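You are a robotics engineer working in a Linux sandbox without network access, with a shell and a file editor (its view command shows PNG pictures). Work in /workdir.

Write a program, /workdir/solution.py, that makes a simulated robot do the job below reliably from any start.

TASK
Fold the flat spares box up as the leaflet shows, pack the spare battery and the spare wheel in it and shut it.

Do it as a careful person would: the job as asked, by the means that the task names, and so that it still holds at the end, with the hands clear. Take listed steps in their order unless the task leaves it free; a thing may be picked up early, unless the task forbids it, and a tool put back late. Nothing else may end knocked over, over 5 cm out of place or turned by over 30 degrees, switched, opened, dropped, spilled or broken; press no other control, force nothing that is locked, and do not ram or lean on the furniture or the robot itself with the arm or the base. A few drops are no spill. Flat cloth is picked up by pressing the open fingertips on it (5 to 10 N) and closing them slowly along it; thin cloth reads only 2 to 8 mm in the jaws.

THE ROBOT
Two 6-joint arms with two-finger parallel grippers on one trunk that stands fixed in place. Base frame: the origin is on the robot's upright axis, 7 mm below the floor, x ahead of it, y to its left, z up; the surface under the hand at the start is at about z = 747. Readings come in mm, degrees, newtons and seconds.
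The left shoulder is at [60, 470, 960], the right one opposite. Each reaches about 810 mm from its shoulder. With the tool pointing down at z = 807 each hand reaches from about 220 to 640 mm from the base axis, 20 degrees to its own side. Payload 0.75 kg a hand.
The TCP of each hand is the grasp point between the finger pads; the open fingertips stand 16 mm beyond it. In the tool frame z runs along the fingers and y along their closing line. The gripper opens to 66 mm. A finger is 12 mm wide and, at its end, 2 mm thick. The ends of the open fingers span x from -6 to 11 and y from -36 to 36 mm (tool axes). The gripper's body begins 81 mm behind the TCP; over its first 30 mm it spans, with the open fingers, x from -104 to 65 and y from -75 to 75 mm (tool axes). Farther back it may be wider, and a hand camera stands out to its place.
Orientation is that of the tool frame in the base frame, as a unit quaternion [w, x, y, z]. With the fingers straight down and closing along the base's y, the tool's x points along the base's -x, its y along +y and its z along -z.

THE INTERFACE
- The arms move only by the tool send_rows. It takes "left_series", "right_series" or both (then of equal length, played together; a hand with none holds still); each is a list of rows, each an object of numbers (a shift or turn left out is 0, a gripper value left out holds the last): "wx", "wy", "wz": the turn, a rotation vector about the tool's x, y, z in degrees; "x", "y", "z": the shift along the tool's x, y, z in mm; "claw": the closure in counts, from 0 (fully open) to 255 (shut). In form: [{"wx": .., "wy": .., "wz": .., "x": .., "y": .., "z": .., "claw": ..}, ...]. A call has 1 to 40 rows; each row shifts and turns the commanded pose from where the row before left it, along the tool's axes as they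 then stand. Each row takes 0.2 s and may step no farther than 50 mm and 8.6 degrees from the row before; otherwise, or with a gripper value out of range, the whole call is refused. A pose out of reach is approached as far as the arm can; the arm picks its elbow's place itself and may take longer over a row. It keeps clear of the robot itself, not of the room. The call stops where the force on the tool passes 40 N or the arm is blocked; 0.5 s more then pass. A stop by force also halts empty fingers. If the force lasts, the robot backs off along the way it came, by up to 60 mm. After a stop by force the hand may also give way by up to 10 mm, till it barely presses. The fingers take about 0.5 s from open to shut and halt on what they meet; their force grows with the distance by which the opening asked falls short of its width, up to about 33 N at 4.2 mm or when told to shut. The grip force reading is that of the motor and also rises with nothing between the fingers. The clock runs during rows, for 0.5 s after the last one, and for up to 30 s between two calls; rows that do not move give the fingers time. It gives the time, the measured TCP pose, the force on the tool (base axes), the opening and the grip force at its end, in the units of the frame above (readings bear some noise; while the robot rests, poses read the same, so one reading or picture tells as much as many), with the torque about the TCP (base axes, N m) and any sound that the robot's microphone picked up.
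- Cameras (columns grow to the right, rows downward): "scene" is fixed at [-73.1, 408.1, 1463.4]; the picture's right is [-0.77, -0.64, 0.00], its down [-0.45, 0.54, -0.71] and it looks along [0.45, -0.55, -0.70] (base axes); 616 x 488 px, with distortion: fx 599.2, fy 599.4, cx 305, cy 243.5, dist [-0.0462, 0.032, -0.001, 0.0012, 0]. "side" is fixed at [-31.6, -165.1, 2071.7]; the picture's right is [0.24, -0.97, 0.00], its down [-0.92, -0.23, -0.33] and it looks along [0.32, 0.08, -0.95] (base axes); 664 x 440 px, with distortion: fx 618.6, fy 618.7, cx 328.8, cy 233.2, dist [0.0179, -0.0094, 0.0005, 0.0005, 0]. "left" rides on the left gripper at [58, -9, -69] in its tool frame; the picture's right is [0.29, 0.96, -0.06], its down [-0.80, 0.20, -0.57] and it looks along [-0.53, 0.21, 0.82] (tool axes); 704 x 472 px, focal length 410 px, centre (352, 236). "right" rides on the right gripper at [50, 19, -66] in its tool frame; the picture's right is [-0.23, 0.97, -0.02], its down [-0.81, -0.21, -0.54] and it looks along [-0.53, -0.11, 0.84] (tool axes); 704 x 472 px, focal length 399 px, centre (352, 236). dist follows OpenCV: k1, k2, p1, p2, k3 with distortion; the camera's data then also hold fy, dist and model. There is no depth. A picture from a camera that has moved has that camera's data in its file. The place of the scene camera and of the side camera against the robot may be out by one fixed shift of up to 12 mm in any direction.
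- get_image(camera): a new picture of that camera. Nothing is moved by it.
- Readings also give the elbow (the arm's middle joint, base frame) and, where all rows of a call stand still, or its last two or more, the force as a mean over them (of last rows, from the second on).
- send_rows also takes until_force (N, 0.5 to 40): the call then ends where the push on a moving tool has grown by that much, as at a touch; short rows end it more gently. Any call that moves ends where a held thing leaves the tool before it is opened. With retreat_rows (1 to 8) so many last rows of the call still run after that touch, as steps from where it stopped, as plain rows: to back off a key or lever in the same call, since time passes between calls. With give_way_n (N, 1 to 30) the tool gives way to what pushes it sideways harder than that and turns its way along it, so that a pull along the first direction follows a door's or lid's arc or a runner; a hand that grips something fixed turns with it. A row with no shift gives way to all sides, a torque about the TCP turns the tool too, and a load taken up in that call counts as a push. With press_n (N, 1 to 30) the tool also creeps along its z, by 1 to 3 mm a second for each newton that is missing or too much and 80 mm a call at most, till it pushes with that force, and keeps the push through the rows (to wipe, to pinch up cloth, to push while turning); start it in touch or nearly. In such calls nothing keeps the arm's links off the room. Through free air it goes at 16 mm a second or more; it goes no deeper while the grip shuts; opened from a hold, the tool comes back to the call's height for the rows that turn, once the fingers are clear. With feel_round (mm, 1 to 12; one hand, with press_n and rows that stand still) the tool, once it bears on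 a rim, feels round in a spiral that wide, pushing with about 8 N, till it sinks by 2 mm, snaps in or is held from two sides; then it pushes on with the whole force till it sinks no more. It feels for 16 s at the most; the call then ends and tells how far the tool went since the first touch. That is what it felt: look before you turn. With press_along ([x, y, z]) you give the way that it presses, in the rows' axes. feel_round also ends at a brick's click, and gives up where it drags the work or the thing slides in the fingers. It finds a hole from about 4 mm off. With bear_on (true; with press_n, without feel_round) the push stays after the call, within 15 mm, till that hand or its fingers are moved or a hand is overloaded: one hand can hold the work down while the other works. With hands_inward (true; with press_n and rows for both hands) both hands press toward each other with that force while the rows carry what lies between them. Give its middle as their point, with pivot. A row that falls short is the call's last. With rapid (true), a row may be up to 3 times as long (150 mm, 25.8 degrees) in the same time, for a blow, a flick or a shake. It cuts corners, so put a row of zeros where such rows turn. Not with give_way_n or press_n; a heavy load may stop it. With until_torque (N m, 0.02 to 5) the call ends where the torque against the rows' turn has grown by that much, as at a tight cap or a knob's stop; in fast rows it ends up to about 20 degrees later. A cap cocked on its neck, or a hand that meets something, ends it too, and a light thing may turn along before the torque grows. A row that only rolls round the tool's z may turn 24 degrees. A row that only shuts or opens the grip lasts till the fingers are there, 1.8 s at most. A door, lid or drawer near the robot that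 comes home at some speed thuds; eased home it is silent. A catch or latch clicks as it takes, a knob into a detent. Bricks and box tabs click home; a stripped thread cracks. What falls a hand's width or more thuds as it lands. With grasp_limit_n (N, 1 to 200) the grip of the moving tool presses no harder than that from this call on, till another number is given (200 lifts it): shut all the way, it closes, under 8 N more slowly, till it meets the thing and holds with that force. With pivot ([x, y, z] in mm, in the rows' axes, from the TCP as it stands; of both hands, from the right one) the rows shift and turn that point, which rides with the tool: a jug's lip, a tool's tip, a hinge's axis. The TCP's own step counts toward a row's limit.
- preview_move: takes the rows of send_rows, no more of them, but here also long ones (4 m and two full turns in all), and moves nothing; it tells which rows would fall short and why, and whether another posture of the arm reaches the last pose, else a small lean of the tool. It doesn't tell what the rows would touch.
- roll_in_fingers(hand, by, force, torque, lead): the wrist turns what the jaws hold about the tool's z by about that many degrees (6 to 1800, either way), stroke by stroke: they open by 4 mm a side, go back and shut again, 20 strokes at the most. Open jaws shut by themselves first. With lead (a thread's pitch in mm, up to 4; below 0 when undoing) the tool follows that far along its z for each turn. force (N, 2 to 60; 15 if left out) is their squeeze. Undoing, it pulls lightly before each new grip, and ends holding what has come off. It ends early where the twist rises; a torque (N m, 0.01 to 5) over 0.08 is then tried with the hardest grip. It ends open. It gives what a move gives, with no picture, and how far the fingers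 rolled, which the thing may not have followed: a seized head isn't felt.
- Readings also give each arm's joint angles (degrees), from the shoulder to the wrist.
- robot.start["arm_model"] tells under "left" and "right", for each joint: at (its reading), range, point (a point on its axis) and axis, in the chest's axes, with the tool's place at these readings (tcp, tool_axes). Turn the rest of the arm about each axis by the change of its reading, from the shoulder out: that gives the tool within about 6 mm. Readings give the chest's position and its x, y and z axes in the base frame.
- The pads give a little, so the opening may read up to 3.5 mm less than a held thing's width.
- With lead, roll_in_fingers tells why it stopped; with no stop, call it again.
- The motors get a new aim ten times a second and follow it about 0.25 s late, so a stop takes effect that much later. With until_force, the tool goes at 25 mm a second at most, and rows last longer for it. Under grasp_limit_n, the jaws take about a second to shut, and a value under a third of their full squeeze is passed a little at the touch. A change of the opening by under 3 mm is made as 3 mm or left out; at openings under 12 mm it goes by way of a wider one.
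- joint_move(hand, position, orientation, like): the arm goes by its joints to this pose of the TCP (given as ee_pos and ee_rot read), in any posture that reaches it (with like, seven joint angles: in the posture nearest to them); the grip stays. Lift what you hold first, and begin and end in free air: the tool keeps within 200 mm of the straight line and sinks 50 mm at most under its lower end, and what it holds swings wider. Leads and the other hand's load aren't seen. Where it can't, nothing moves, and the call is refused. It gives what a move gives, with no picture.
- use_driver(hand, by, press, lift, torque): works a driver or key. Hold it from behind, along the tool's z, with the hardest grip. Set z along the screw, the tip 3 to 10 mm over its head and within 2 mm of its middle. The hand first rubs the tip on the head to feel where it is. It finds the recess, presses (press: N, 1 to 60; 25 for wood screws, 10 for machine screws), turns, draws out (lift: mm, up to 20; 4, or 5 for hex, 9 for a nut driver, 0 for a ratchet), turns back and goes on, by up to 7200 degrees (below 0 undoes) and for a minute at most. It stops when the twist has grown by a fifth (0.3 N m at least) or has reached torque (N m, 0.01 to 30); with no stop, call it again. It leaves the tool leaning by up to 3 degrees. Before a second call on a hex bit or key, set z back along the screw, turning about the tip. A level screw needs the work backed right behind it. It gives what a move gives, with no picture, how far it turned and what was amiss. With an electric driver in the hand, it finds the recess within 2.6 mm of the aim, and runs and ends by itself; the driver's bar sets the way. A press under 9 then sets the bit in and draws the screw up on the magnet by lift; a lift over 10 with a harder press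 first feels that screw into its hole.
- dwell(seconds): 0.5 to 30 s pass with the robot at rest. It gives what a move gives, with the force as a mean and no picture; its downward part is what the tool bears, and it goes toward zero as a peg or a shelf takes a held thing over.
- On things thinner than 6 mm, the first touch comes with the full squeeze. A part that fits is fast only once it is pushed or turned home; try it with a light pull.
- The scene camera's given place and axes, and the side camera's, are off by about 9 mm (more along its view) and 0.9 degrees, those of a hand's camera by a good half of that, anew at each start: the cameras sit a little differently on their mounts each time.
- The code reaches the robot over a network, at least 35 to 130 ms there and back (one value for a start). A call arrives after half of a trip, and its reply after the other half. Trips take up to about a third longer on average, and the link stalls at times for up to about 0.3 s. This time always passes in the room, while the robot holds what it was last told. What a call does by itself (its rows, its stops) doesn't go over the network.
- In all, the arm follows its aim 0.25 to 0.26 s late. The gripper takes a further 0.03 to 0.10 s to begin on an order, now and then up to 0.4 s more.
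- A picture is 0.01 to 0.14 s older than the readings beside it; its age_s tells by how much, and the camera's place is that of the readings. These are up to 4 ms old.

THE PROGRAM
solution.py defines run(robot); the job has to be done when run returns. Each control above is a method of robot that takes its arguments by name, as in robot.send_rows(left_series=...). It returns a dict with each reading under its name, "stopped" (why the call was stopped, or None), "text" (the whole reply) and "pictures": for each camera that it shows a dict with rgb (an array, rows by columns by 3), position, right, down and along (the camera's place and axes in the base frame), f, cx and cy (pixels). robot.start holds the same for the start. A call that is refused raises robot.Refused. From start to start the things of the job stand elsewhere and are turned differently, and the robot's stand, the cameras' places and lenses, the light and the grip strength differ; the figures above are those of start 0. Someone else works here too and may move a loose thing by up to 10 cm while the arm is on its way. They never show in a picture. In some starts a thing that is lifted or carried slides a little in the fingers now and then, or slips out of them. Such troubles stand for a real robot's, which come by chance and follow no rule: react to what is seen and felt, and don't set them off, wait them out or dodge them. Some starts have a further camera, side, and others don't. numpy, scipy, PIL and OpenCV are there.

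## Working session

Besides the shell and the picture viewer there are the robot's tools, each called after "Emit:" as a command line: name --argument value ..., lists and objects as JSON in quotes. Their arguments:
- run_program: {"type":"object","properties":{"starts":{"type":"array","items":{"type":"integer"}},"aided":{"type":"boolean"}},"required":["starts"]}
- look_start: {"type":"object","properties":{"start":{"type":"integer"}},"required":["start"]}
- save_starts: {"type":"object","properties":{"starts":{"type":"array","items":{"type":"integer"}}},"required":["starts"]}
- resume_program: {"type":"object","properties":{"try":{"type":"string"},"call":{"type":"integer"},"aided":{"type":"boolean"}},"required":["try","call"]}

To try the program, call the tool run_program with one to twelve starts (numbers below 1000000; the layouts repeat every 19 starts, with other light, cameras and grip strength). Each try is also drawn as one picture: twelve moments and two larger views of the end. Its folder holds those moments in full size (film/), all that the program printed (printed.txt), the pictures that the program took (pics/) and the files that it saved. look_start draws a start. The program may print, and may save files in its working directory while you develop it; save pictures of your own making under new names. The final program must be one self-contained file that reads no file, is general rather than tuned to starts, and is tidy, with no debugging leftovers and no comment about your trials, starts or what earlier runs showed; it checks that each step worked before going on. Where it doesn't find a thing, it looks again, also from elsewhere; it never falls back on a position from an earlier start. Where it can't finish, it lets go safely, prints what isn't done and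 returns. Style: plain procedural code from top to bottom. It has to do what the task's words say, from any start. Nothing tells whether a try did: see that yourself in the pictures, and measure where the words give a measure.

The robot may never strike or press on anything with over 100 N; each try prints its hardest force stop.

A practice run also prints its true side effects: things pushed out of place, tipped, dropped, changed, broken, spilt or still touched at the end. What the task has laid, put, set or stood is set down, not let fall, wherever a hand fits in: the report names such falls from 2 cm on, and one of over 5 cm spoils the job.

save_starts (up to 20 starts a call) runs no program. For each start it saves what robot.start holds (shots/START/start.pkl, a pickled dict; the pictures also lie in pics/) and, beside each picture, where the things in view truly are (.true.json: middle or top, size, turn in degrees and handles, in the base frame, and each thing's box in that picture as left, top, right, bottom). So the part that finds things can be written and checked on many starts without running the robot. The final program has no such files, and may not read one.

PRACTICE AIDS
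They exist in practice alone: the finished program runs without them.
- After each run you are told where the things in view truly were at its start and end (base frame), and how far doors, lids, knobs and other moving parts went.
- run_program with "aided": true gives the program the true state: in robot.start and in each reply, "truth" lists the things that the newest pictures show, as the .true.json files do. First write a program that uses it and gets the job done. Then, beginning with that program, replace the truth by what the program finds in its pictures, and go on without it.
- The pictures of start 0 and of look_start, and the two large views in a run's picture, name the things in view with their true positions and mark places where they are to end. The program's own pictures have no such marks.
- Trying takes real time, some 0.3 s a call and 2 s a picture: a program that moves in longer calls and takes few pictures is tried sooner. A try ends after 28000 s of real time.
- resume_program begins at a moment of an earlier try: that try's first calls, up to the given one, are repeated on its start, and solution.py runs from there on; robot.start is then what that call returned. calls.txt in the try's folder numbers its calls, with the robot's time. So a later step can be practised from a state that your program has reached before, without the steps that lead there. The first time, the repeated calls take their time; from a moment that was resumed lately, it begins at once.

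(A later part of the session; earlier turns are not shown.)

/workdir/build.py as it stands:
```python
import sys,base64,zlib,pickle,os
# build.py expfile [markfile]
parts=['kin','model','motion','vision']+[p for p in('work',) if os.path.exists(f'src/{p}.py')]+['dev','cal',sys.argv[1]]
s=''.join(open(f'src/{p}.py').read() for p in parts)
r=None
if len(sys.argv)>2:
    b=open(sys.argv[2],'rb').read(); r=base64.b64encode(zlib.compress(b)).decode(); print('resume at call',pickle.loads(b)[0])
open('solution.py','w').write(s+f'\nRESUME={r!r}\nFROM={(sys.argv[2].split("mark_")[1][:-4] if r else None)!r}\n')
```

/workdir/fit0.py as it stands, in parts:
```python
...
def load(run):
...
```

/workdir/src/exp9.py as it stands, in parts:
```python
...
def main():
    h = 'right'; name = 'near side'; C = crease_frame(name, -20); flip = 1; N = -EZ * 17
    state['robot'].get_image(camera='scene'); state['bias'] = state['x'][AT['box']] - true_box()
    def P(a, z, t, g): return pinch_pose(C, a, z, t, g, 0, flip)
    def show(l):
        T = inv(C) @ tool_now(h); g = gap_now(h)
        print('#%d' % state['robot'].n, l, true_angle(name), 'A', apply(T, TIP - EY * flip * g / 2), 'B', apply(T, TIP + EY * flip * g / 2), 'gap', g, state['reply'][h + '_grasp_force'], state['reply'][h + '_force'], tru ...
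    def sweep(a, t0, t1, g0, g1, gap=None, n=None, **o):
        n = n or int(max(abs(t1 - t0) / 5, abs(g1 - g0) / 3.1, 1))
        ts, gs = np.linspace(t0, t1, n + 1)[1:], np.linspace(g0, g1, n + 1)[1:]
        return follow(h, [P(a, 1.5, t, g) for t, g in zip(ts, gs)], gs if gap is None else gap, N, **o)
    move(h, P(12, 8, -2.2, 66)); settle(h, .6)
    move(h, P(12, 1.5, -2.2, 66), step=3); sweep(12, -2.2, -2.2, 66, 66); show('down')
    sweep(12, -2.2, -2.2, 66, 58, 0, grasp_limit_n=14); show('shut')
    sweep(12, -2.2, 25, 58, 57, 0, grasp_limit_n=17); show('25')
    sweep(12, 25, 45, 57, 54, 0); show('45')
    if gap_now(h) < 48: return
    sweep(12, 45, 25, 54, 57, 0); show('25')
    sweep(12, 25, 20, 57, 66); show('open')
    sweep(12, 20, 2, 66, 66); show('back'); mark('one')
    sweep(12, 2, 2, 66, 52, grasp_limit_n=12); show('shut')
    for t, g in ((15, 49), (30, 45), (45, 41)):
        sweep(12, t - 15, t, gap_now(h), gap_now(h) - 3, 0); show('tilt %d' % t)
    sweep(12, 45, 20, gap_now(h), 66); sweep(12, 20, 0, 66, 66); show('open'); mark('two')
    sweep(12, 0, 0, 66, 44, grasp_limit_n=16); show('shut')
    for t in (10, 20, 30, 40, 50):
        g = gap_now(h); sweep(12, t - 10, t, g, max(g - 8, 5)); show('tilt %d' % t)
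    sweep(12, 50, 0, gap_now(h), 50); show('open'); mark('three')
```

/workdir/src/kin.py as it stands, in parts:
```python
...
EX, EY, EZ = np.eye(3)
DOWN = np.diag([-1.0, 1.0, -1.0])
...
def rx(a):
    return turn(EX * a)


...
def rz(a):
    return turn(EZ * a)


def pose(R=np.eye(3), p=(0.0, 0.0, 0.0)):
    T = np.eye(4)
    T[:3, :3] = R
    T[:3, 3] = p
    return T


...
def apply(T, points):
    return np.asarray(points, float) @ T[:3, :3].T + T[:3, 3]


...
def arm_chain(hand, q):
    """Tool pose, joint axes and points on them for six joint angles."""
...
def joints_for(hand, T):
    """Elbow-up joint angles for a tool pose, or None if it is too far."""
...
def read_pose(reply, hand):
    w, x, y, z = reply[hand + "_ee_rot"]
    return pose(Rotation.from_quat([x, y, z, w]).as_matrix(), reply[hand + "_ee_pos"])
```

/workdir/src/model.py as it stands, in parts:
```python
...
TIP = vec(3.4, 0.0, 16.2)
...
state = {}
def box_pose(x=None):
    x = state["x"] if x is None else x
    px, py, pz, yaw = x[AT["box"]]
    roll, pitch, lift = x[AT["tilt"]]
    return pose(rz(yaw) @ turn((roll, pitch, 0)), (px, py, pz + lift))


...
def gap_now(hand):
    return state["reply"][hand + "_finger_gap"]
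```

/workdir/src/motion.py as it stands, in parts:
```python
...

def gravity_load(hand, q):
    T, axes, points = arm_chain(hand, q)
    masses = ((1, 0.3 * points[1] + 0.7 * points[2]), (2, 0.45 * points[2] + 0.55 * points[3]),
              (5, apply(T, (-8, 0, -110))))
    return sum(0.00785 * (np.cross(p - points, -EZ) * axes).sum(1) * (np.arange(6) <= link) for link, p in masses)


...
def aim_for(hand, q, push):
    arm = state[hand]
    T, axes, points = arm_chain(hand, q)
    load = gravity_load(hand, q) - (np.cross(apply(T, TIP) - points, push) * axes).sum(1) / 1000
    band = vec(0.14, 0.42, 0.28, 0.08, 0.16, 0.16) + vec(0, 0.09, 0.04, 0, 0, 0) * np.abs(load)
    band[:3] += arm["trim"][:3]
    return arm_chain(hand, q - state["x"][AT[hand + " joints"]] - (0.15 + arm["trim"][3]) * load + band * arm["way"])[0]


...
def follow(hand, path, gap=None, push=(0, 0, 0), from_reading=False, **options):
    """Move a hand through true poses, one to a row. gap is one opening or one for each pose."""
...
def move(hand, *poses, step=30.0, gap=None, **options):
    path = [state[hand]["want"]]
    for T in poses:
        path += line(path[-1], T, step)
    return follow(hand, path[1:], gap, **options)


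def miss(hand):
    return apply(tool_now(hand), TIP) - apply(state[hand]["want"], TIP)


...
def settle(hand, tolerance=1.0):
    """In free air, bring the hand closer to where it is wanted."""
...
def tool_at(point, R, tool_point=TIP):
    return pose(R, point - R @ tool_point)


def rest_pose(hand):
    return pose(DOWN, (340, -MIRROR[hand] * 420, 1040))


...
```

Emit:
resume_program --try "006_start10" --call 45 --aided true

```text
start 10: the program ran to its end; ended at 87 s after 10 calls; force stops 0; side effects: none; picture: runs/020_start10/film.png
truly, at the start (base frame, mm): flat spares box middle [390.0, -187.0, 735.0], turned 179.0 degrees; spare battery middle [449.0, 105.0, 743.0], turned -31.0 degrees; flat spares box inside top [390.0, -189.0, 737.0], turned 179.0 degrees; spare wheel middle [343.0, 54.0, 743.0], turned -85.0 degrees; flat spares box right side middle [274.0, -185.0, 735.0], turned to 0.0 degrees (shut 90.0, open 0.0); flat spares box right front ear middle [276.0, -63.0, 735.0], turned to -0.0 degrees (shut 90.0, open 0.0); flat spares box front wall middle [392.0, -66.0, 735.0], turned to -0.0 degrees (shut 90.0, open 0.0); flat spares box wall top middle [392.0, -39.0, 735.0], turned to -0.0 degrees (shut 90.0, open 0.0); flat spares box right back ear middle [272.0, -305.0, 735.0], turned to 0.0 degrees (shut 90.0, open 0.0); flat spares box back wall middle [388.0, -308.0, 735.0], turned to -0.0 degrees (shut 90.0, open 0.0); flat spares box inner wall middle [392.0, -12.0, 735.0], turned to 0.0 degrees (shut 90.0, open 0.0); flat spares box left side middle [505.0, -189.0, 735.0], turned to 0.0 degrees (shut 90.0, open 0.0); flat spares box left front ear middle [507.0, -66.0, 735.0], turned to -0.0 degrees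 (shut 90.0, open 0.0); flat spares box left back ear middle [503.0, -309.0, 735.0], turned to 0.0 degrees (shut 90.0, open 0.0); flat spares box right lid wing middle [280.0, -425.0, 735.0], turned to 0.0 degrees (shut 90.0, open 0.0); flat spares box lid middle [386.0, -423.0, 735.0], turned to 0.0 degrees (shut 90.0, open 0.0)
truly, at the end (base frame, mm): flat spares box middle [394.0, -187.0, 736.0], turned 179.0 degrees; spare battery middle [449.0, 105.0, 743.0], turned -31.0 degrees; flat spares box inside top [394.0, -189.0, 737.0], turned 179.0 degrees; spare wheel middle [343.0, 54.0, 743.0], turned -85.0 degrees; flat spares box right side middle [278.0, -186.0, 736.0], turned to 0.0 degrees (shut 90.0, open 0.0); flat spares box right back ear middle [277.0, -306.0, 736.0], turned to 0.0 degrees (shut 90.0, open 0.0); flat spares box back wall middle [392.0, -308.0, 736.0], turned to 0.0 degrees (shut 90.0, open 0.0); flat spares box right front ear middle [279.0, -64.0, 736.0], turned to 0.0 degrees (shut 90.0, open 0.0); flat spares box front wall middle [395.0, -66.0, 736.0], turned to 0.1 degrees (shut 90.0, open 0.0); flat spares box wall top middle [395.0, -39.0, 736.0], turned to -0.0 degrees (shut 90.0, open 0.0); flat spares box left side middle [509.0, -189.0, 736.0], turned to 0.0 degrees (shut 90.0, open 0.0); flat spares box inner wall middle [395.0, -12.0, 736.0], turned to -0.0 degrees (shut 90.0, open 0.0); flat spares box right lid wing middle [285.0, -426.0, 736.0], turned to 0.0 degrees (shut 90.0, open 0.0); flat spares box left back ear middle [508.0, -309.0, 736.0], turned to 0.0 degrees (shut 90.0, open 0.0); flat spares box lid middle [391.0, -424.0, 735.0], turned to -0.0 degrees (shut 90.0, open 0.0); flat spares box left front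 ear middle [510.0, -66.0, 736.0], turned to 0.0 degrees (shut 90.0, open 0.0)
truly, parts that move: flat spares box right side turns from 90 (shut) to 0 (open) degrees: 0 at the start, 0 to 0.4 on the way, 0 at the end; flat spares box right front ear turns from 90 (shut) to 0 (open) degrees: -0 at the start, -0 to -0 on the way, 0 at the end; flat spares box front wall turns from 90 (shut) to 0 (open) degrees: -0 at the start, -0 to 0.1 on the way, 0.1 at the end; flat spares box wall top turns from 90 (shut) to 0 (open) degrees: -0 at the start, -0 to -0 on the way, -0 at the end; flat spares box right back ear turns from 90 (shut) to 0 (open) degrees: 0 at the start, 0 to 0 on the way, 0 at the end; flat spares box back wall turns from 90 (shut) to 0 (open) degrees: -0 at the start, -0 to -0 on the way, 0 at the end; flat spares box inner wall turns from 90 (shut) to 0 (open) degrees: 0 at the start, 0 to 0 on the way, -0 at the end; flat spares box left side turns from 90 (shut) to 0 (open) degrees: 0 at the start, 0 to 0 on the way, 0 at the end
```

```bash
cd /workdir && cat $(ls -d runs/* | tail -1)/out.txt
```

```text
#52 down 0.0 A [11.3  1.   1.6] B [-54.7   0.8  -1. ] gap 66.0 0.0 [1.7, -0.3, 4.6] [ 389.6 -187.2    0.    -0.9]
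#53 shut 0.4 A [4.9 0.5 1.6] B [-47.5   0.5  -0.3] gap 52.4 8.1 [-9.7, -6.5, 19.9] [ 389.4 -187.     0.    -0.8]
#54 25 0.0 A [-15.2  -3.    9.1] B [-19.   -3.   10.8] gap 4.2 0.1 [-7.2, -6.0, 2.4] [ 393.6 -187.2    0.    -0.8]
#55 45 0.0 A [-9.5 -1.5 16.4] B [-9.5 -1.5 16.4] gap 0.0 12.1 [-8.9, -6.2, 3.7] [ 393.6 -187.2    0.    -0.8]
```

```bash
cd /workdir && cat > mv.py <<'E'
import pickle,sys,glob,numpy as np
exec(open('src/kin.py').read()); exec(open('src/model.py').read()); exec(open('src/motion.py').read())
np.set_printoptions(suppress=True,linewidth=200,precision=2)
d=sorted(glob.glob('runs/*'))[-1] if len(sys.argv)<2 else sys.argv[1]
for h,aim,want,T,q,F,M,n in pickle.load(open(d+'/moves.pkl','rb')):
    q=joints_for(h,T); qa=joints_for(h,aim); _,ax,pt=arm_chain(h,q)
    tau=((np.cross(T[:3,3]-pt,F)/1000+M)*ax).sum(1)
    print(n,h,'aim-read',(aim[:3,3]-T[:3,3]).round(1),'dq',q-qa,'tau',tau,'g',gravity_load(h,q)[1:5])
E
python3 mv.py; grep -n "send_rows" runs/020_start10/calls.txt | tail -5
```

```text
47 right aim-read [ 0.2  0.  -1.2] dq [-0.1  -0.2   0.    0.44  0.22 -0.39] tau [-0.13 -1.6  -1.61 -0.04 -0.3   0.03] g [ 5.79  2.05 -0.    0.07]
48 right aim-read [3.7 3.  2.1] dq [ 0.22  0.04  0.61 -0.13 -0.09  0.45] tau [-0.18 -0.17  1.1   0.07  0.73  0.06] g [ 5.8   2.04 -0.    0.08]
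49 right aim-read [ 6.2  8.5 12.6] dq [-0.06  1.74  0.62  0.08 -0.11 -0.47] tau [ 0.09  2.29  1.19  0.01 -0.13 -0.03] g [ 5.79  2.05 -0.    0.07]
50 right aim-read [ 6.6  9.4 12.3] dq [-0.11  1.67  0.65  0.18  0.19 -0.36] tau [-0.29  2.19  1.78  0.03  0.39  0.04] g [ 5.79  2.05 -0.    0.08]
51 right aim-read [3.3 3.7 0.6] dq [ 0.05 -0.23  0.7   0.08  0.06 -0.02] tau [-0.6  -0.37  1.25 -0.08  0.97  0.05] g [ 5.83  1.99 -0.    0.08]
52 right aim-read [ 0.6  0.1 -2. ] dq [ 0.05 -0.45  0.23  0.07  0.06 -0.1 ] tau [-0.55 -1.73 -1.09 -0.19 -0.14  0.02] g [ 5.83  2.   -0.    0.08]
53 right aim-read [ 4.5 -1.5 -2.2] dq [ 0.79 -0.6   0.49 -0.18  0.01  0.84] tau [ 1.27 -4.96  1.36  0.19  1.69 -0.02] g [ 5.85  2.   -0.    0.07]
54 right aim-read [4.4 2.8 2. ] dq [ 0.24 -0.19  1.04 -0.13 -0.61  0.22] tau [ 0.54  0.82  3.35 -0.31  1.65 -0.02] g [ 6.77  2.12 -0.14 -0.23]
55 right aim-read [4.5 1.8 2.5] dq [ 0.3  -0.14  1.03 -0.18 -0.71  0.03] tau [ 0.86  0.66  3.39 -0.46  1.89  0.01] g [ 7.6   2.12 -0.22 -0.43]
51:51 82.1 s send_rows
52:52 83.0 s send_rows
53:53 84.1 s send_rows
54:54 85.8 s send_rows
55:55 87.2 s send_rows
```

```bash
cd /workdir && python3 - <<'E'
s=open('src/motion.py').read()
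s=s.replace('''    load = gravity_load(hand, q) - (np.cross(apply(T, TIP) - points, push) * axes).sum(1) / 1000
''','''    load = gravity_load(hand, q)
    give = GIVE * (np.cross(apply(T, TIP) - points, push) * axes).sum(1) / 1000
''').replace('* load + band * arm["way"])[0]','* load + band * arm["way"] + give)[0]').replace('def gravity_load','GIVE = 0.15\n\n\ndef gravity_load')
open('src/motion.py','w').write(s)
E
cat > src/exp10.py <<'E'
def main():
    h = 'right'; B = box_pose()
    def show(l):
        T = read_pose(state['reply'], h)
        print('#%d' % state['robot'].n, l, 'gap', gap_now(h), state['reply'][h + '_grasp_force'], state['reply'][h + '_force'], state['reply'][h + '_torque'], miss(h), (joints_for(h, T) - joints_for(h, state[h]['aim'])).round(2).tolist())
    for h, R, y in (('right', rz(90) @ DOWN, 0), ('left', rx(-30) @ rz(90) @ DOWN, 70)):
        T = tool_at(apply(B, (-30, y, 3)), R, TIP + EX * 5 * np.clip(-R[2, 0] * 20, -1, 1))
        move(h, pose(p=EZ * 60) @ T, pose(p=EZ * 8) @ T); settle(h, .6); move(h, T, step=3); show('touch')
        for N in (5, 10, 15, 20, 25, 10, 0):
            if not follow(h, [T] * 2, push=-EZ * N): break
            show('press %d' % N)
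            g = 54 if gap_now(h) > 60 else 66
            if not follow(h, [T] * 4, np.linspace(gap_now(h), g, 5)[1:], push=-EZ * N): break
            show('   slide')
        move(h, pose(p=EZ * 8) @ T, step=3, gap=66); move(h, T, step=3)
        for N in (5, 10, 15):
            follow(h, [T] * 6, press_n=N); show('press_n %d' % N)
            follow(h, [T] * 4, np.linspace(gap_now(h), gap_now(h) - 14, 5)[1:], press_n=N); show('   slide')
        move(h, pose(p=EZ * 80) @ T, rest_pose(h)); show('rest')
E
python3 build.py exp10 runs/006_start10/mark_cal.pkl
```

```text
resume at call 45
```

Emit:
resume_program --try "006_start10" --call 45

```text
start 10: the program ran to its end; ended at 172 s after 58 calls; force stops 0; side effects: none; picture: runs/021_start10/film.png
truly, at the start (base frame, mm): flat spares box middle [390.0, -187.0, 735.0], turned 179.0 degrees; spare battery middle [449.0, 105.0, 743.0], turned -31.0 degrees; flat spares box inside top [390.0, -189.0, 737.0], turned 179.0 degrees; spare wheel middle [343.0, 54.0, 743.0], turned -85.0 degrees; flat spares box right side middle [274.0, -185.0, 735.0], turned to 0.0 degrees (shut 90.0, open 0.0); flat spares box right front ear middle [276.0, -63.0, 735.0], turned to -0.0 degrees (shut 90.0, open 0.0); flat spares box front wall middle [392.0, -66.0, 735.0], turned to -0.0 degrees (shut 90.0, open 0.0); flat spares box wall top middle [392.0, -39.0, 735.0], turned to -0.0 degrees (shut 90.0, open 0.0); flat spares box right back ear middle [272.0, -305.0, 735.0], turned to 0.0 degrees (shut 90.0, open 0.0); flat spares box back wall middle [388.0, -308.0, 735.0], turned to -0.0 degrees (shut 90.0, open 0.0); flat spares box inner wall middle [392.0, -12.0, 735.0], turned to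 0.0 degrees (shut 90.0, open 0.0); flat spares box left side middle [505.0, -189.0, 735.0], turned to 0.0 degrees (shut 90.0, open 0.0); flat spares box left front ear middle [507.0, -66.0, 735.0], turned to -0.0 degrees (shut 90.0, open 0.0); flat spares box left back ear middle [503.0, -309.0, 735.0], turned to 0.0 degrees (shut 90.0, open 0.0); flat spares box right lid wing middle [280.0, -425.0, 735.0], turned to 0.0 degrees (shut 90.0, open 0.0); flat spares box lid middle [386.0, -423.0, 735.0], turned to 0.0 degrees (shut 90.0, open 0.0)
truly, at the end (base frame, mm): flat spares box middle [411.0, -206.0, 736.0], turned 178.0 degrees; spare battery middle [449.0, 105.0, 743.0], turned -31.0 degrees; flat spares box inside top [411.0, -208.0, 737.0], turned 178.0 degrees; spare wheel middle [343.0, 54.0, 743.0], turned -85.0 degrees; flat spares box right lid wing middle [298.0, -442.0, 736.0], turned to 0.0 degrees (shut 90.0, open 0.0); flat spares box lid middle [404.0, -442.0, 735.0], turned to 0.0 degrees (shut 90.0, open 0.0); flat spares box right back ear middle [292.0, -323.0, 736.0], turned to 0.0 degrees (shut 90.0, open 0.0); flat spares box back wall middle [407.0, -327.0, 735.0], turned to -0.0 degrees (shut 90.0, open 0.0); flat spares box lid flap middle [401.0, -553.0, 735.0], turned to 0.0 degrees (shut 90.0, open 0.0); flat spares box left lid wing middle [510.0, -448.0, 736.0], turned to 0.0 degrees (shut 90.0, open 0.0); flat spares box left back ear middle [523.0, -329.0, 736.0], turned to 0.0 degrees (shut 90.0, open 0.0); flat spares box right side middle [295.0, -202.0, 736.0], turned to 0.0 degrees (shut 90.0, open 0.0); flat spares box left side middle [527.0, -209.0, 736.0], turned to 0.0 degrees (shut 90.0, open 0.0); spares box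 leaflet middle [688.0, -343.0, 867.0], turned -88.0 degrees
truly, parts that move: flat spares box right side turns from 90 (shut) to 0 (open) degrees: 0 at the start, 0 to 0 on the way, 0 at the end; flat spares box right front ear turns from 90 (shut) to 0 (open) degrees: -0 at the start, -0 to -0 on the way, 0 at the end; flat spares box front wall turns from 90 (shut) to 0 (open) degrees: -0 at the start, -0 to -0 on the way, 0 at the end; flat spares box wall top turns from 90 (shut) to 0 (open) degrees: -0 at the start, -0 to -0 on the way, -0 at the end; flat spares box right back ear turns from 90 (shut) to 0 (open) degrees: 0 at the start, 0 to 0 on the way, 0 at the end; flat spares box back wall turns from 90 (shut) to 0 (open) degrees: -0 at the start, -0 to -0 on the way, -0 at the end; flat spares box inner wall turns from 90 (shut) to 0 (open) degrees: 0 at the start, 0 to 0 on the way, -0 at the end; flat spares box left side turns from 90 (shut) to 0 (open) degrees: 0 at the start, 0 to 0 on the way, 0 at the end
```

```bash
cd /workdir && cat $(ls -d runs/* | tail -1)/out.txt
```

```text
#51 touch gap 66.0 0.1 [0.5, -0.7, 4.1] [-0.19, 0.15, 0.03] [-2.  -0.2  1. ] [-0.03, -0.08, 0.18, 0.21, 0.48, -0.28]
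#52 press 5 gap 66.0 0.0 [-0.8, -2.9, 7.7] [-0.11, 0.0, -0.03] [-1.9 -0.   0.4] [-0.02, -0.33, 0.08, 0.2, 0.26, -0.18]
#53    slide gap 55.4 3.8 [-3.1, -4.0, 10.7] [0.09, -0.15, 0.0] [-2.   0.1  0.3] [0.13, -0.31, 0.08, -0.15, 0.26, 0.24]
#54 press 10 gap 54.8 2.1 [-2.8, -4.5, 16.9] [0.2, 0.3, 0.02] [-2.4 -0.1  0.3] [0.15, -0.63, -0.06, -0.15, 0.37, 0.17]
#55    slide gap 63.8 0.3 [-2.2, -1.3, -0.6] [0.17, -0.24, 0.04] [-2.9 -0.2  0.5] [0.12, -0.65, -0.07, 0.03, 0.52, 0.01]
#56 press 15 gap 63.6 0.1 [3.6, 1.7, 16.1] [-0.2, 0.64, 0.02] [-2.7 -0.2  0.3] [0.23, -0.91, -0.26, -0.32, 0.52, 0.38]
#57    slide gap 56.5 4.7 [0.7, -0.5, 12.6] [-0.16, -0.02, -0.05] [-2.2  0.   0.3] [0.08, -0.96, -0.16, 0.02, 0.23, -0.1]
#58 press 20 gap 55.4 3.2 [5.6, 4.9, 20.6] [-0.26, 0.67, 0.07] [-2.6  0.1  0.2] [0.07, -1.34, -0.13, 0.19, 0.01, -0.24]
#59    slide gap 66.0 0.0 [-3.0, -2.1, 0.3] [0.13, -0.22, 0.02] [-3.  -0.1  0.5] [0.09, -1.38, -0.12, 0.2, 0.16, -0.23]
#60 press 25 gap 65.8 0.1 [0.5, 1.8, 20.3] [-0.22, -0.28, -0.06] [-2.7 -0.2  0.2] [0.11, -1.62, -0.33, 0.02, 0.15, -0.23]
#61    slide gap 55.6 2.7 [0.7, 0.3, 26.7] [0.06, 0.2, 0.0] [-2.9 -0.2  0.2] [0.13, -1.64, -0.29, 0.02, 0.13, -0.05]
#62 press 10 gap 55.2 1.6 [-0.9, -0.1, 15.0] [0.08, 0.26, 0.08] [-3.2 -0.2  0.3] [0.22, -0.76, 0.21, -0.15, 0.11, 0.01]
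#63    slide gap 63.6 0.2 [-1.6, -1.3, 0.0] [0.18, -0.22, 0.03] [-3.7 -0.1  0.3] [0.22, -0.74, 0.18, 0.03, 0.24, -0.13]
#64 press 0 gap 63.6 0.1 [-3.6, -4.1, 5.8] [0.09, -0.03, 0.07] [-2.7  1.1  0.3] [0.17, -0.09, 0.4, 0.19, -0.07, -0.29]
#65    slide gap 53.4 0.2 [-1.3, -0.1, 3.8] [-0.15, 0.14, 0.02] [-3.7  1.3  0.3] [0.29, -0.11, 0.44, 0.19, 0.03, 0.15]
#68 press_n 5 gap 65.9 0.0 [-1.9, -2.5, 9.6] [0.14, 0.19, 0.12] [-2.8  0.8  0.3] [0.15, -0.08, 0.37, 0.2, 0.06, -0.32]
#69    slide gap 52.2 1.1 [1.0, 0.4, 11.9] [-0.3, 0.51, 0.05] [-2.7  1.1  0.3] [0.12, -0.09, 0.4, 0.37, -0.07, -0.48]
#70 press_n 10 gap 52.4 1.2 [-0.5, -0.5, 14.2] [-0.24, 0.58, 0.14] [-2.5  1.3  0.3] [0.13, -0.07, 0.34, 0.37, -0.05, -0.64]
#71    slide gap 40.7 3.8 [-0.3, 1.5, 14.4] [-0.29, 0.51, 0.04] [-4.2  1.7 -0. ] [0.38, -0.08, 0.46, 0.19, -0.03, 0.08]
#72 press_n 15 gap 40.1 2.7 [-2.7, -1.5, 19.4] [-0.3, 0.69, 0.09] [-3.7  2.1 -0. ] [0.33, -0.06, 0.42, 0.37, -0.12, -0.27]
#73    slide gap 26.2 1.0 [-8.2, -4.5, 15.2] [-0.34, 0.15, -0.04] [-4.1  2.5  0.3] [0.46, -0.1, 0.42, 0.19, -0.08, 0.16]
#74 rest gap 25.6 0.0 [-0.3, 0.8, -5.2] [0.04, -0.26, 0.04] [-0.9  1.3 -9.9] [0.54, 1.31, 2.79, -0.04, -2.0, -0.06]
#80 touch gap 65.9 0.2 [-9.5, 14.6, 4.7] [0.0, 0.06, -0.07] [ 0.3 -0.2  0.5] [-0.24, 0.23, 0.74, 0.17, 0.36, -0.32]
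#81 press 5 gap 65.9 0.2 [2.5, -2.8, 5.4] [0.23, 0.15, -0.11] [ 0.7 -1.3  0.5] [-0.24, -0.22, 0.51, 0.48, -0.15, -0.58]
#82    slide gap 54.7 0.7 [-1.6, 5.4, 6.3] [0.13, 0.24, -0.09] [ 0.2 -1.6  0.3] [-0.15, -0.06, 0.11, 0.12, 0.26, -0.08]
#83 press 10 gap 54.6 1.3 [2.1, -2.7, 9.9] [0.01, 0.07, -0.07] [ 0.3 -1.8  0.2] [-0.2, -0.67, 0.21, 0.64, -0.28, -0.47]
#84    slide gap 65.2 0.0 [-1.2, 1.3, 8.8] [-0.03, 0.06, -0.01] [-0.7 -2.2  0.6] [-0.09, -0.74, 0.29, 0.58, -0.31, -0.33]
#85 press 15 gap 65.2 0.2 [2.4, -2.9, 12.7] [0.13, 0.24, -0.12] [-0.7 -2.2  0.5] [-0.09, -1.23, 0.01, 0.62, -0.38, -0.33]
#86    slide gap 55.1 2.7 [-7.4, 9.1, 12.8] [-0.29, -0.29, 0.14] [-0.2 -2.3  0.5] [-0.17, -1.13, -0.16, 0.79, -0.28, -0.48]
#87 press 20 gap 55.1 2.1 [0.1, -0.7, 15.4] [-0.17, -0.01, -0.04] [-0.3 -2.5  0.5] [-0.15, -1.6, -0.51, 0.81, -0.31, -0.44]
#88    slide gap 64.3 0.0 [3.2, -6.5, 15.7] [0.09, -0.02, -0.06] [-1.7 -3.   0.2] [-0.01, -1.59, -0.48, 0.75, -0.27, -0.27]
#89 press 25 gap 64.3 0.1 [-0.1, 0.0, 19.3] [-0.18, -0.04, 0.04] [-1.7 -3.   0.1] [0.03, -2.15, -0.6, 0.65, -0.55, -0.19]
#90    slide gap 55.7 4.7 [3.2, -5.9, 16.9] [0.08, 0.09, -0.07] [-0.9 -2.8  0.4] [-0.07, -2.22, -0.47, 0.9, -0.71, -0.4]
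#91 press 10 gap 55.2 2.8 [2.6, -3.5, 11.0] [0.14, 0.08, -0.1] [-0.7 -2.8  0.4] [-0.08, -0.69, 0.29, 0.76, -0.5, -0.39]
#92    slide gap 65.2 0.1 [-1.8, 2.0, 8.6] [-0.17, -0.16, 0.12] [-0.6 -3.   0.6] [0.01, -0.76, 0.35, 0.35, -0.65, 0.01]
#93 press 0 gap 65.8 0.1 [-4.5, 7.7, 3.9] [0.01, -0.01, 0.0] [-0.6 -2.6  0.7] [0.01, 0.33, 0.61, 0.01, -0.09, 0.2]
#94    slide gap 53.9 0.1 [-9.0, 12.5, 4.0] [-0.17, -0.21, 0.07] [-1.3 -2.2  0.7] [-0.03, 0.27, 0.72, 0.29, 0.04, -0.33]
#97 press_n 5 gap 66.0 0.1 [-7.5, 13.0, 9.0] [-0.07, 0.09, -0.02] [ 0.9 -7.   0.5] [0.02, 1.26, -1.05, 0.31, 0.11, 0.07]
#98    slide gap 53.0 0.9 [-4.2, 6.8, 8.6] [0.2, 0.31, -0.08] [-1.1 -8.7  0.7] [0.26, 1.27, -1.06, 0.3, -0.08, 0.37]
#99 press_n 10 gap 53.0 1.0 [-11.0, 17.3, 12.7] [-0.18, 0.16, -0.05] [  2.3 -13.7   0.6] [0.22, 2.47, -3.22, 0.32, 0.11, 0.56]
#100    slide gap 39.8 1.3 [-6.0, 8.8, 12.0] [0.16, 0.35, -0.14] [ -0.5 -15.6   0.8] [0.55, 2.52, -3.35, 0.11, 0.06, 1.01]
#101 press_n 15 gap 39.6 1.3 [-10.0, 18.1, 16.6] [-0.21, 0.28, -0.03] [  3.6 -21.7   0.5] [0.53, 4.12, -6.26, -0.07, 0.42, 1.59]
#102    slide gap 26.6 1.6 [-10.6, 17.4, 18.2] [-0.21, 0.01, -0.06] [  2.7 -26.7   0.5] [0.75, 5.26, -8.49, -0.16, 1.19, 1.74]
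#103 rest gap 25.9 0.1 [8.9, -2.8, 0.9] [-0.15, -0.23, -0.01] [  0.4 -16.8 -26. ] [3.24, 2.58, 4.02, 0.34, -5.34, 3.6]
```

```bash
cd /workdir && sed -i 's/^GIVE = 0.15/GIVE = vec(0.35, 0.22, 0.25, 0.5, 0.45, 0.5)/' src/motion.py && python3 build.py exp9 runs/006_start10/mark_cal.pkl
```

```text
resume at call 45
```

Emit:
resume_program --try "006_start10" --call 45 --aided true

```text
start 10: the program ran to its end; ended at 88 s after 10 calls; force stops 0; side effects: the hand isn't clear of pit box; picture: runs/022_start10/film.png
truly, at the start (base frame, mm): flat spares box middle [390.0, -187.0, 735.0], turned 179.0 degrees; spare battery middle [449.0, 105.0, 743.0], turned -31.0 degrees; flat spares box inside top [390.0, -189.0, 737.0], turned 179.0 degrees; spare wheel middle [343.0, 54.0, 743.0], turned -85.0 degrees; flat spares box right side middle [274.0, -185.0, 735.0], turned to 0.0 degrees (shut 90.0, open 0.0); flat spares box right front ear middle [276.0, -63.0, 735.0], turned to -0.0 degrees (shut 90.0, open 0.0); flat spares box front wall middle [392.0, -66.0, 735.0], turned to -0.0 degrees (shut 90.0, open 0.0); flat spares box wall top middle [392.0, -39.0, 735.0], turned to -0.0 degrees (shut 90.0, open 0.0); flat spares box right back ear middle [272.0, -305.0, 735.0], turned to 0.0 degrees (shut 90.0, open 0.0); flat spares box back wall middle [388.0, -308.0, 735.0], turned to -0.0 degrees (shut 90.0, open 0.0); flat spares box inner wall middle [392.0, -12.0, 735.0], turned to 0.0 degrees (shut 90.0, open 0.0); flat spares box left side middle [505.0, -189.0, 735.0], turned to 0.0 degrees (shut 90.0, open 0.0); flat spares box left front ear middle [507.0, -66.0, 735.0], turned to -0.0 degrees (shut 90.0, open 0.0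); flat spares box left back ear middle [503.0, -309.0, 735.0], turned to 0.0 degrees (shut 90.0, open 0.0); flat spares box right lid wing middle [280.0, -425.0, 735.0], turned to 0.0 degrees (shut 90.0, open 0.0); flat spares box lid middle [386.0, -423.0, 735.0], turned to 0.0 degrees (shut 90.0, open 0.0)
truly, at the end (base frame, mm): flat spares box middle [378.0, -188.0, 735.0], turned -180.0 degrees; spare battery middle [449.0, 105.0, 743.0], turned -31.0 degrees; flat spares box inside top [378.0, -190.0, 737.0], turned -180.0 degrees; spare wheel middle [343.0, 54.0, 743.0], turned -85.0 degrees; flat spares box right side middle [263.0, -188.0, 738.0], turned to 5.3 degrees (shut 90.0, open 0.0); flat spares box right back ear middle [263.0, -309.0, 738.0], turned to 0.0 degrees (shut 90.0, open 0.0); flat spares box back wall middle [379.0, -309.0, 735.0], turned to -0.0 degrees (shut 90.0, open 0.0); flat spares box right front ear middle [263.0, -66.0, 738.0], turned to 0.0 degrees (shut 90.0, open 0.0); flat spares box front wall middle [378.0, -67.0, 736.0], turned to 0.0 degrees (shut 90.0, open 0.0); flat spares box wall top middle [378.0, -40.0, 736.0], turned to 0.0 degrees (shut 90.0, open 0.0); flat spares box left side middle [494.0, -188.0, 736.0], turned to 0.0 degrees (shut 90.0, open 0.0); flat spares box inner wall middle [378.0, -13.0, 736.0], turned to -0.0 degrees (shut 90.0, open 0.0); flat spares box left back ear middle [494.0, -308.0, 736.0], turned to 0.1 degrees (shut 90.0, open 0.0); flat spares box right lid wing middle [273.0, -428.0, 736.0], turned to 0.0 degrees (shut 90.0, open 0.0); flat spares box lid middle [379.0, -424.0, 735.0], turned to 0.0 degrees (shut 90.0, open 0.0); flat spares box left front ear middle [493.0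, -65.0, 736.0], turned to 0.0 degrees (shut 90.0, open 0.0)
truly, parts that move: flat spares box right side turns from 90 (shut) to 0 (open) degrees: 0 at the start, 0 to 5.3 on the way, 5.3 at the end; flat spares box right front ear turns from 90 (shut) to 0 (open) degrees: -0 at the start, -0 to -0 on the way, 0 at the end; flat spares box front wall turns from 90 (shut) to 0 (open) degrees: -0 at the start, -0 to -0 on the way, 0 at the end; flat spares box wall top turns from 90 (shut) to 0 (open) degrees: -0 at the start, -0 to -0 on the way, 0 at the end; flat spares box right back ear turns from 90 (shut) to 0 (open) degrees: 0 at the start, 0 to 0 on the way, 0 at the end; flat spares box back wall turns from 90 (shut) to 0 (open) degrees: -0 at the start, -0 to -0 on the way, -0 at the end; flat spares box inner wall turns from 90 (shut) to 0 (open) degrees: 0 at the start, 0 to 0 on the way, -0 at the end; flat spares box left side turns from 90 (shut) to 0 (open) degrees: 0 at the start, 0 to 0 on the way, 0 at the end
```

```bash
cd /workdir && cat $(ls -d runs/* | tail -1)/out.txt
```

```text
#52 down 0.0 A [10.6  1.3  1.6] B [-55.2   1.8  -1.1] gap 65.8 0.0 [3.6, 3.1, 22.4] [ 389.6 -187.2    0.    -0.9]
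#53 shut 0.1 A [8.3 0.8 1.5] B [-48.8   0.5  -0.9] gap 57.2 12.6 [-4.8, -3.7, 20.0] [ 388.2 -187.     0.    -0.6]
#54 25 5.3 A [-12.1  -3.2   2.9] B [-18.7  -3.1   6. ] gap 7.3 0.1 [-1.6, -2.3, 4.0] [ 378.4 -188.     0.     0.2]
#55 45 5.3 A [-11.4  -4.2   8.7] B [-11.4  -4.2   8.7] gap 0.0 0.1 [-8.5, -6.4, 4.1] [ 378.4 -188.     0.     0.2]
```

```bash
cd /workdir && python3 - <<'E'
s=open('src/exp9.py').read()
a=s.index("    sweep(12, -2.2, -2.2, 66, 58, 0"); b=s.index("    sweep(12, 45, 25, 54")
s=s[:a]+'''    def chord(a, t): t = np.radians(t); return a * np.cos(t) + np.sqrt(48 ** 2 - (a * np.sin(t)) ** 2) - 1.5
    for k in range(3):
        sweep(12, -2.2, -2.2, 66, 56, 52, grasp_limit_n=14); show('shut')
        t0 = -2.2
        for t in (8, 14, 18, 22, 26, 35, 45):
            sweep(12, t0, t, chord(12, t0) - 3, chord(12, t) - 3, chord(12, t) - 7); show('tilt %d' % t); t0 = t
            if state['reply'][h + '_grasp_force'] < 6: break
        else: break
        sweep(12, t, t, gap_now(h), 66); show('open'); sweep(12, t, -2.2, 66, 66); show('again')
    else: return
'''+s[b:]
open('src/exp9.py','w').write(s)
E
python3 build.py exp9 runs/006_start10/mark_cal.pkl
```

```text
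resume at call 45
```

Emit:
resume_program --try "006_start10" --call 45 --aided true

```text
start 10: the program ran to its end; ended at 107 s after 25 calls; force stops 0; side effects: pit box is still touched; picture: runs/023_start10/film.png
truly, at the start (base frame, mm): flat spares box middle [390.0, -187.0, 735.0], turned 179.0 degrees; spare battery middle [449.0, 105.0, 743.0], turned -31.0 degrees; flat spares box inside top [390.0, -189.0, 737.0], turned 179.0 degrees; spare wheel middle [343.0, 54.0, 743.0], turned -85.0 degrees; flat spares box right side middle [274.0, -185.0, 735.0], turned to 0.0 degrees (shut 90.0, open 0.0); flat spares box right front ear middle [276.0, -63.0, 735.0], turned to -0.0 degrees (shut 90.0, open 0.0); flat spares box front wall middle [392.0, -66.0, 735.0], turned to -0.0 degrees (shut 90.0, open 0.0); flat spares box wall top middle [392.0, -39.0, 735.0], turned to -0.0 degrees (shut 90.0, open 0.0); flat spares box right back ear middle [272.0, -305.0, 735.0], turned to 0.0 degrees (shut 90.0, open 0.0); flat spares box back wall middle [388.0, -308.0, 735.0], turned to -0.0 degrees (shut 90.0, open 0.0); flat spares box inner wall middle [392.0, -12.0, 735.0], turned to 0.0 degrees (shut 90.0, open 0.0); flat spares box left side middle [505.0, -189.0, 735.0], turned to 0.0 degrees (shut 90.0, open 0.0); flat spares box left front ear middle [507.0, -66.0, 735.0], turned to -0.0 degrees (shut 90.0, open 0.0); flat spares box left back ear middle [503.0, -309.0, 735.0], turned to 0.0 degrees (shut 90.0, open 0.0); flat spares box right lid wing middle [280.0, -425.0, 735.0], turned to 0.0 degrees (shut 90.0, open 0.0); flat spares box lid middle [386.0, -423.0, 735.0], turned to 0.0 degrees (shut 90.0, open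 0.0)
truly, at the end (base frame, mm): flat spares box middle [395.0, -188.0, 735.0], turned 179.0 degrees; spare battery middle [449.0, 105.0, 743.0], turned -31.0 degrees; flat spares box inside top [395.0, -190.0, 737.0], turned 179.0 degrees; spare wheel middle [343.0, 54.0, 743.0], turned -85.0 degrees; flat spares box right side middle [281.0, -186.0, 743.0], turned to 17.4 degrees (shut 90.0, open 0.0); flat spares box right back ear middle [279.0, -307.0, 743.0], turned to 0.0 degrees (shut 90.0, open 0.0); flat spares box right front ear middle [283.0, -64.0, 743.0], turned to 0.0 degrees (shut 90.0, open 0.0); flat spares box back wall middle [394.0, -309.0, 736.0], turned to 0.0 degrees (shut 90.0, open 0.0); flat spares box front wall middle [397.0, -67.0, 736.0], turned to 0.0 degrees (shut 90.0, open 0.0); flat spares box wall top middle [397.0, -40.0, 736.0], turned to -0.0 degrees (shut 90.0, open 0.0); flat spares box right lid wing middle [286.0, -426.0, 736.0], turned to 0.0 degrees (shut 90.0, open 0.0); flat spares box inner wall middle [398.0, -13.0, 736.0], turned to -0.0 degrees (shut 90.0, open 0.0); flat spares box left side middle [511.0, -189.0, 736.0], turned to 0.0 degrees (shut 90.0, open 0.0); flat spares box lid middle [392.0, -424.0, 736.0], turned to -0.0 degrees (shut 90.0, open 0.0); flat spares box left back ear middle [509.0, -310.0, 736.0], turned to 0.0 degrees (shut 90.0, open 0.0); flat spares box left front ear middle [512.0, -67.0, 736.0], turned to 0.0 degrees (shut 90.0, open 0.0)
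truly, parts that move: flat spares box right side turns from 90 (shut) to 0 (open) degrees: 0 at the start, 0 to 44.5 on the way, 17.4 at the end; flat spares box right front ear turns from 90 (shut) to 0 (open) degrees: -0 at the start, -0 to -0 on the way, 0 at the end; flat spares box front wall turns from 90 (shut) to 0 (open) degrees: -0 at the start, -0 to -0 on the way, 0 at the end; flat spares box wall top turns from 90 (shut) to 0 (open) degrees: -0 at the start, -0 to -0 on the way, -0 at the end; flat spares box right back ear turns from 90 (shut) to 0 (open) degrees: 0 at the start, 0 to 0 on the way, 0 at the end; flat spares box back wall turns from 90 (shut) to 0 (open) degrees: -0 at the start, -0 to -0 on the way, 0 at the end; flat spares box inner wall turns from 90 (shut) to 0 (open) degrees: 0 at the start, 0 to 0 on the way, -0 at the end; flat spares box left side turns from 90 (shut) to 0 (open) degrees: 0 at the start, 0 to 0 on the way, 0 at the end
```

```bash
cd /workdir && cat $(ls -d runs/* | tail -1)/out.txt
```

```text
#52 down 0.0 A [11.2  0.9  1.7] B [-54.8   0.8  -1. ] gap 66.0 0.1 [0.6, 0.1, 19.1] [ 389.6 -187.2    0.    -0.9]
#53 shut 0.5 A [9.  0.6 1.6] B [-48.7   0.   -0.5] gap 57.8 12.9 [-7.5, -4.0, 18.5] [ 387.8 -187.     0.    -0.6]
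#54 tilt 8 12.8 A [9.3 0.6 1.8] B [-47.6   0.    9.5] gap 57.4 10.6 [-8.6, -6.5, 21.4] [ 387.8 -187.     0.    -0.6]
#55 tilt 14 19.9 A [9.1 0.9 1.9] B [-46.1   0.2  15.3] gap 56.8 10.3 [-9.2, -6.3, 21.2] [ 387.8 -187.     0.    -0.6]
#56 tilt 18 25.0 A [8.9 1.  2.3] B [-44.7   0.4  19.5] gap 56.3 9.6 [-10.7, -7.1, 23.1] [ 387.8 -187.     0.    -0.6]
#57 tilt 22 30.0 A [9.2 0.8 2. ] B [-42.6   0.3  22.9] gap 55.9 8.8 [-11.0, -7.6, 23.9] [ 387.8 -187.     0.    -0.6]
#58 tilt 26 34.2 A [7.8 0.8 2.3] B [-40.7   0.3  26.2] gap 54.1 8.3 [-11.5, -7.7, 24.4] [ 388.  -187.     0.    -0.6]
#59 tilt 35 44.5 A [7.9 1.2 2.7] B [-35.5   0.7  32.9] gap 52.9 6.7 [-11.2, -6.6, 24.8] [ 388.2 -187.     0.    -0.6]
#60 tilt 45 17.4 A [5.9 0.6 2.9] B [-24.8   0.7  33.6] gap 43.4 0.1 [-8.3, -5.5, 21.8] [ 390.4 -187.4    0.    -0.9]
#61 open 17.4 A [8.1 1.5 3. ] B [-37.    1.6  47.5] gap 63.4 0.0 [7.2, 4.9, 7.2] [ 392.6 -186.6    0.    -0.9]
#62 again 17.4 A [ 7.9 -0.3  1.7] B [-57.9  -0.4  -0.6] gap 65.8 0.0 [5.0, 9.7, 3.6] [ 393.  -187.8    0.    -0.6]
#63 shut 17.4 A [ 3.6 -1.3  1.5] B [-47.8  -1.5  -0.1] gap 51.5 0.1 [-9.3, -5.9, 21.5] [ 390.8 -188.2    0.    -0.6]
#64 tilt 8 17.4 A [ 3.8 -1.1  1.7] B [-46.5  -1.4   8.9] gap 50.8 0.2 [-9.3, -6.8, 20.0] [ 390.8 -188.2    0.    -0.6]
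#65 open 17.4 A [ 7.7 -0.4  1.7] B [-57.1  -0.3  10.9] gap 65.4 0.1 [4.2, 5.9, 7.5] [ 394.4 -188.2    0.    -0.8]
#66 again 17.4 A [ 7.7 -0.4  1.6] B [-57.8  -0.2  -0.7] gap 65.6 0.0 [2.2, 5.5, 10.4] [ 394.4 -188.2    0.    -0.8]
#67 shut 17.4 A [ 4.6 -0.7  1.6] B [-46.6  -0.9  -0. ] gap 51.2 0.0 [-9.8, -7.6, 24.8] [ 392.2 -187.8    0.    -0.6]
#68 tilt 8 17.4 A [ 4.9 -0.9  1.6] B [-45.2  -1.1   8.7] gap 50.6 0.0 [-9.6, -7.9, 21.6] [ 392.2 -187.8    0.    -0.6]
#69 open 17.4 A [ 8.2 -0.3  1.7] B [-56.2  -0.2  10.8] gap 65.0 0.1 [4.9, 6.6, 8.0] [ 395.4 -187.8    0.    -0.8]
#70 again 17.4 A [ 8.  -0.3  1.6] B [-57.4  -0.4  -0.4] gap 65.4 0.0 [2.2, 7.0, 8.1] [ 395.4 -187.8    0.    -0.8]
```

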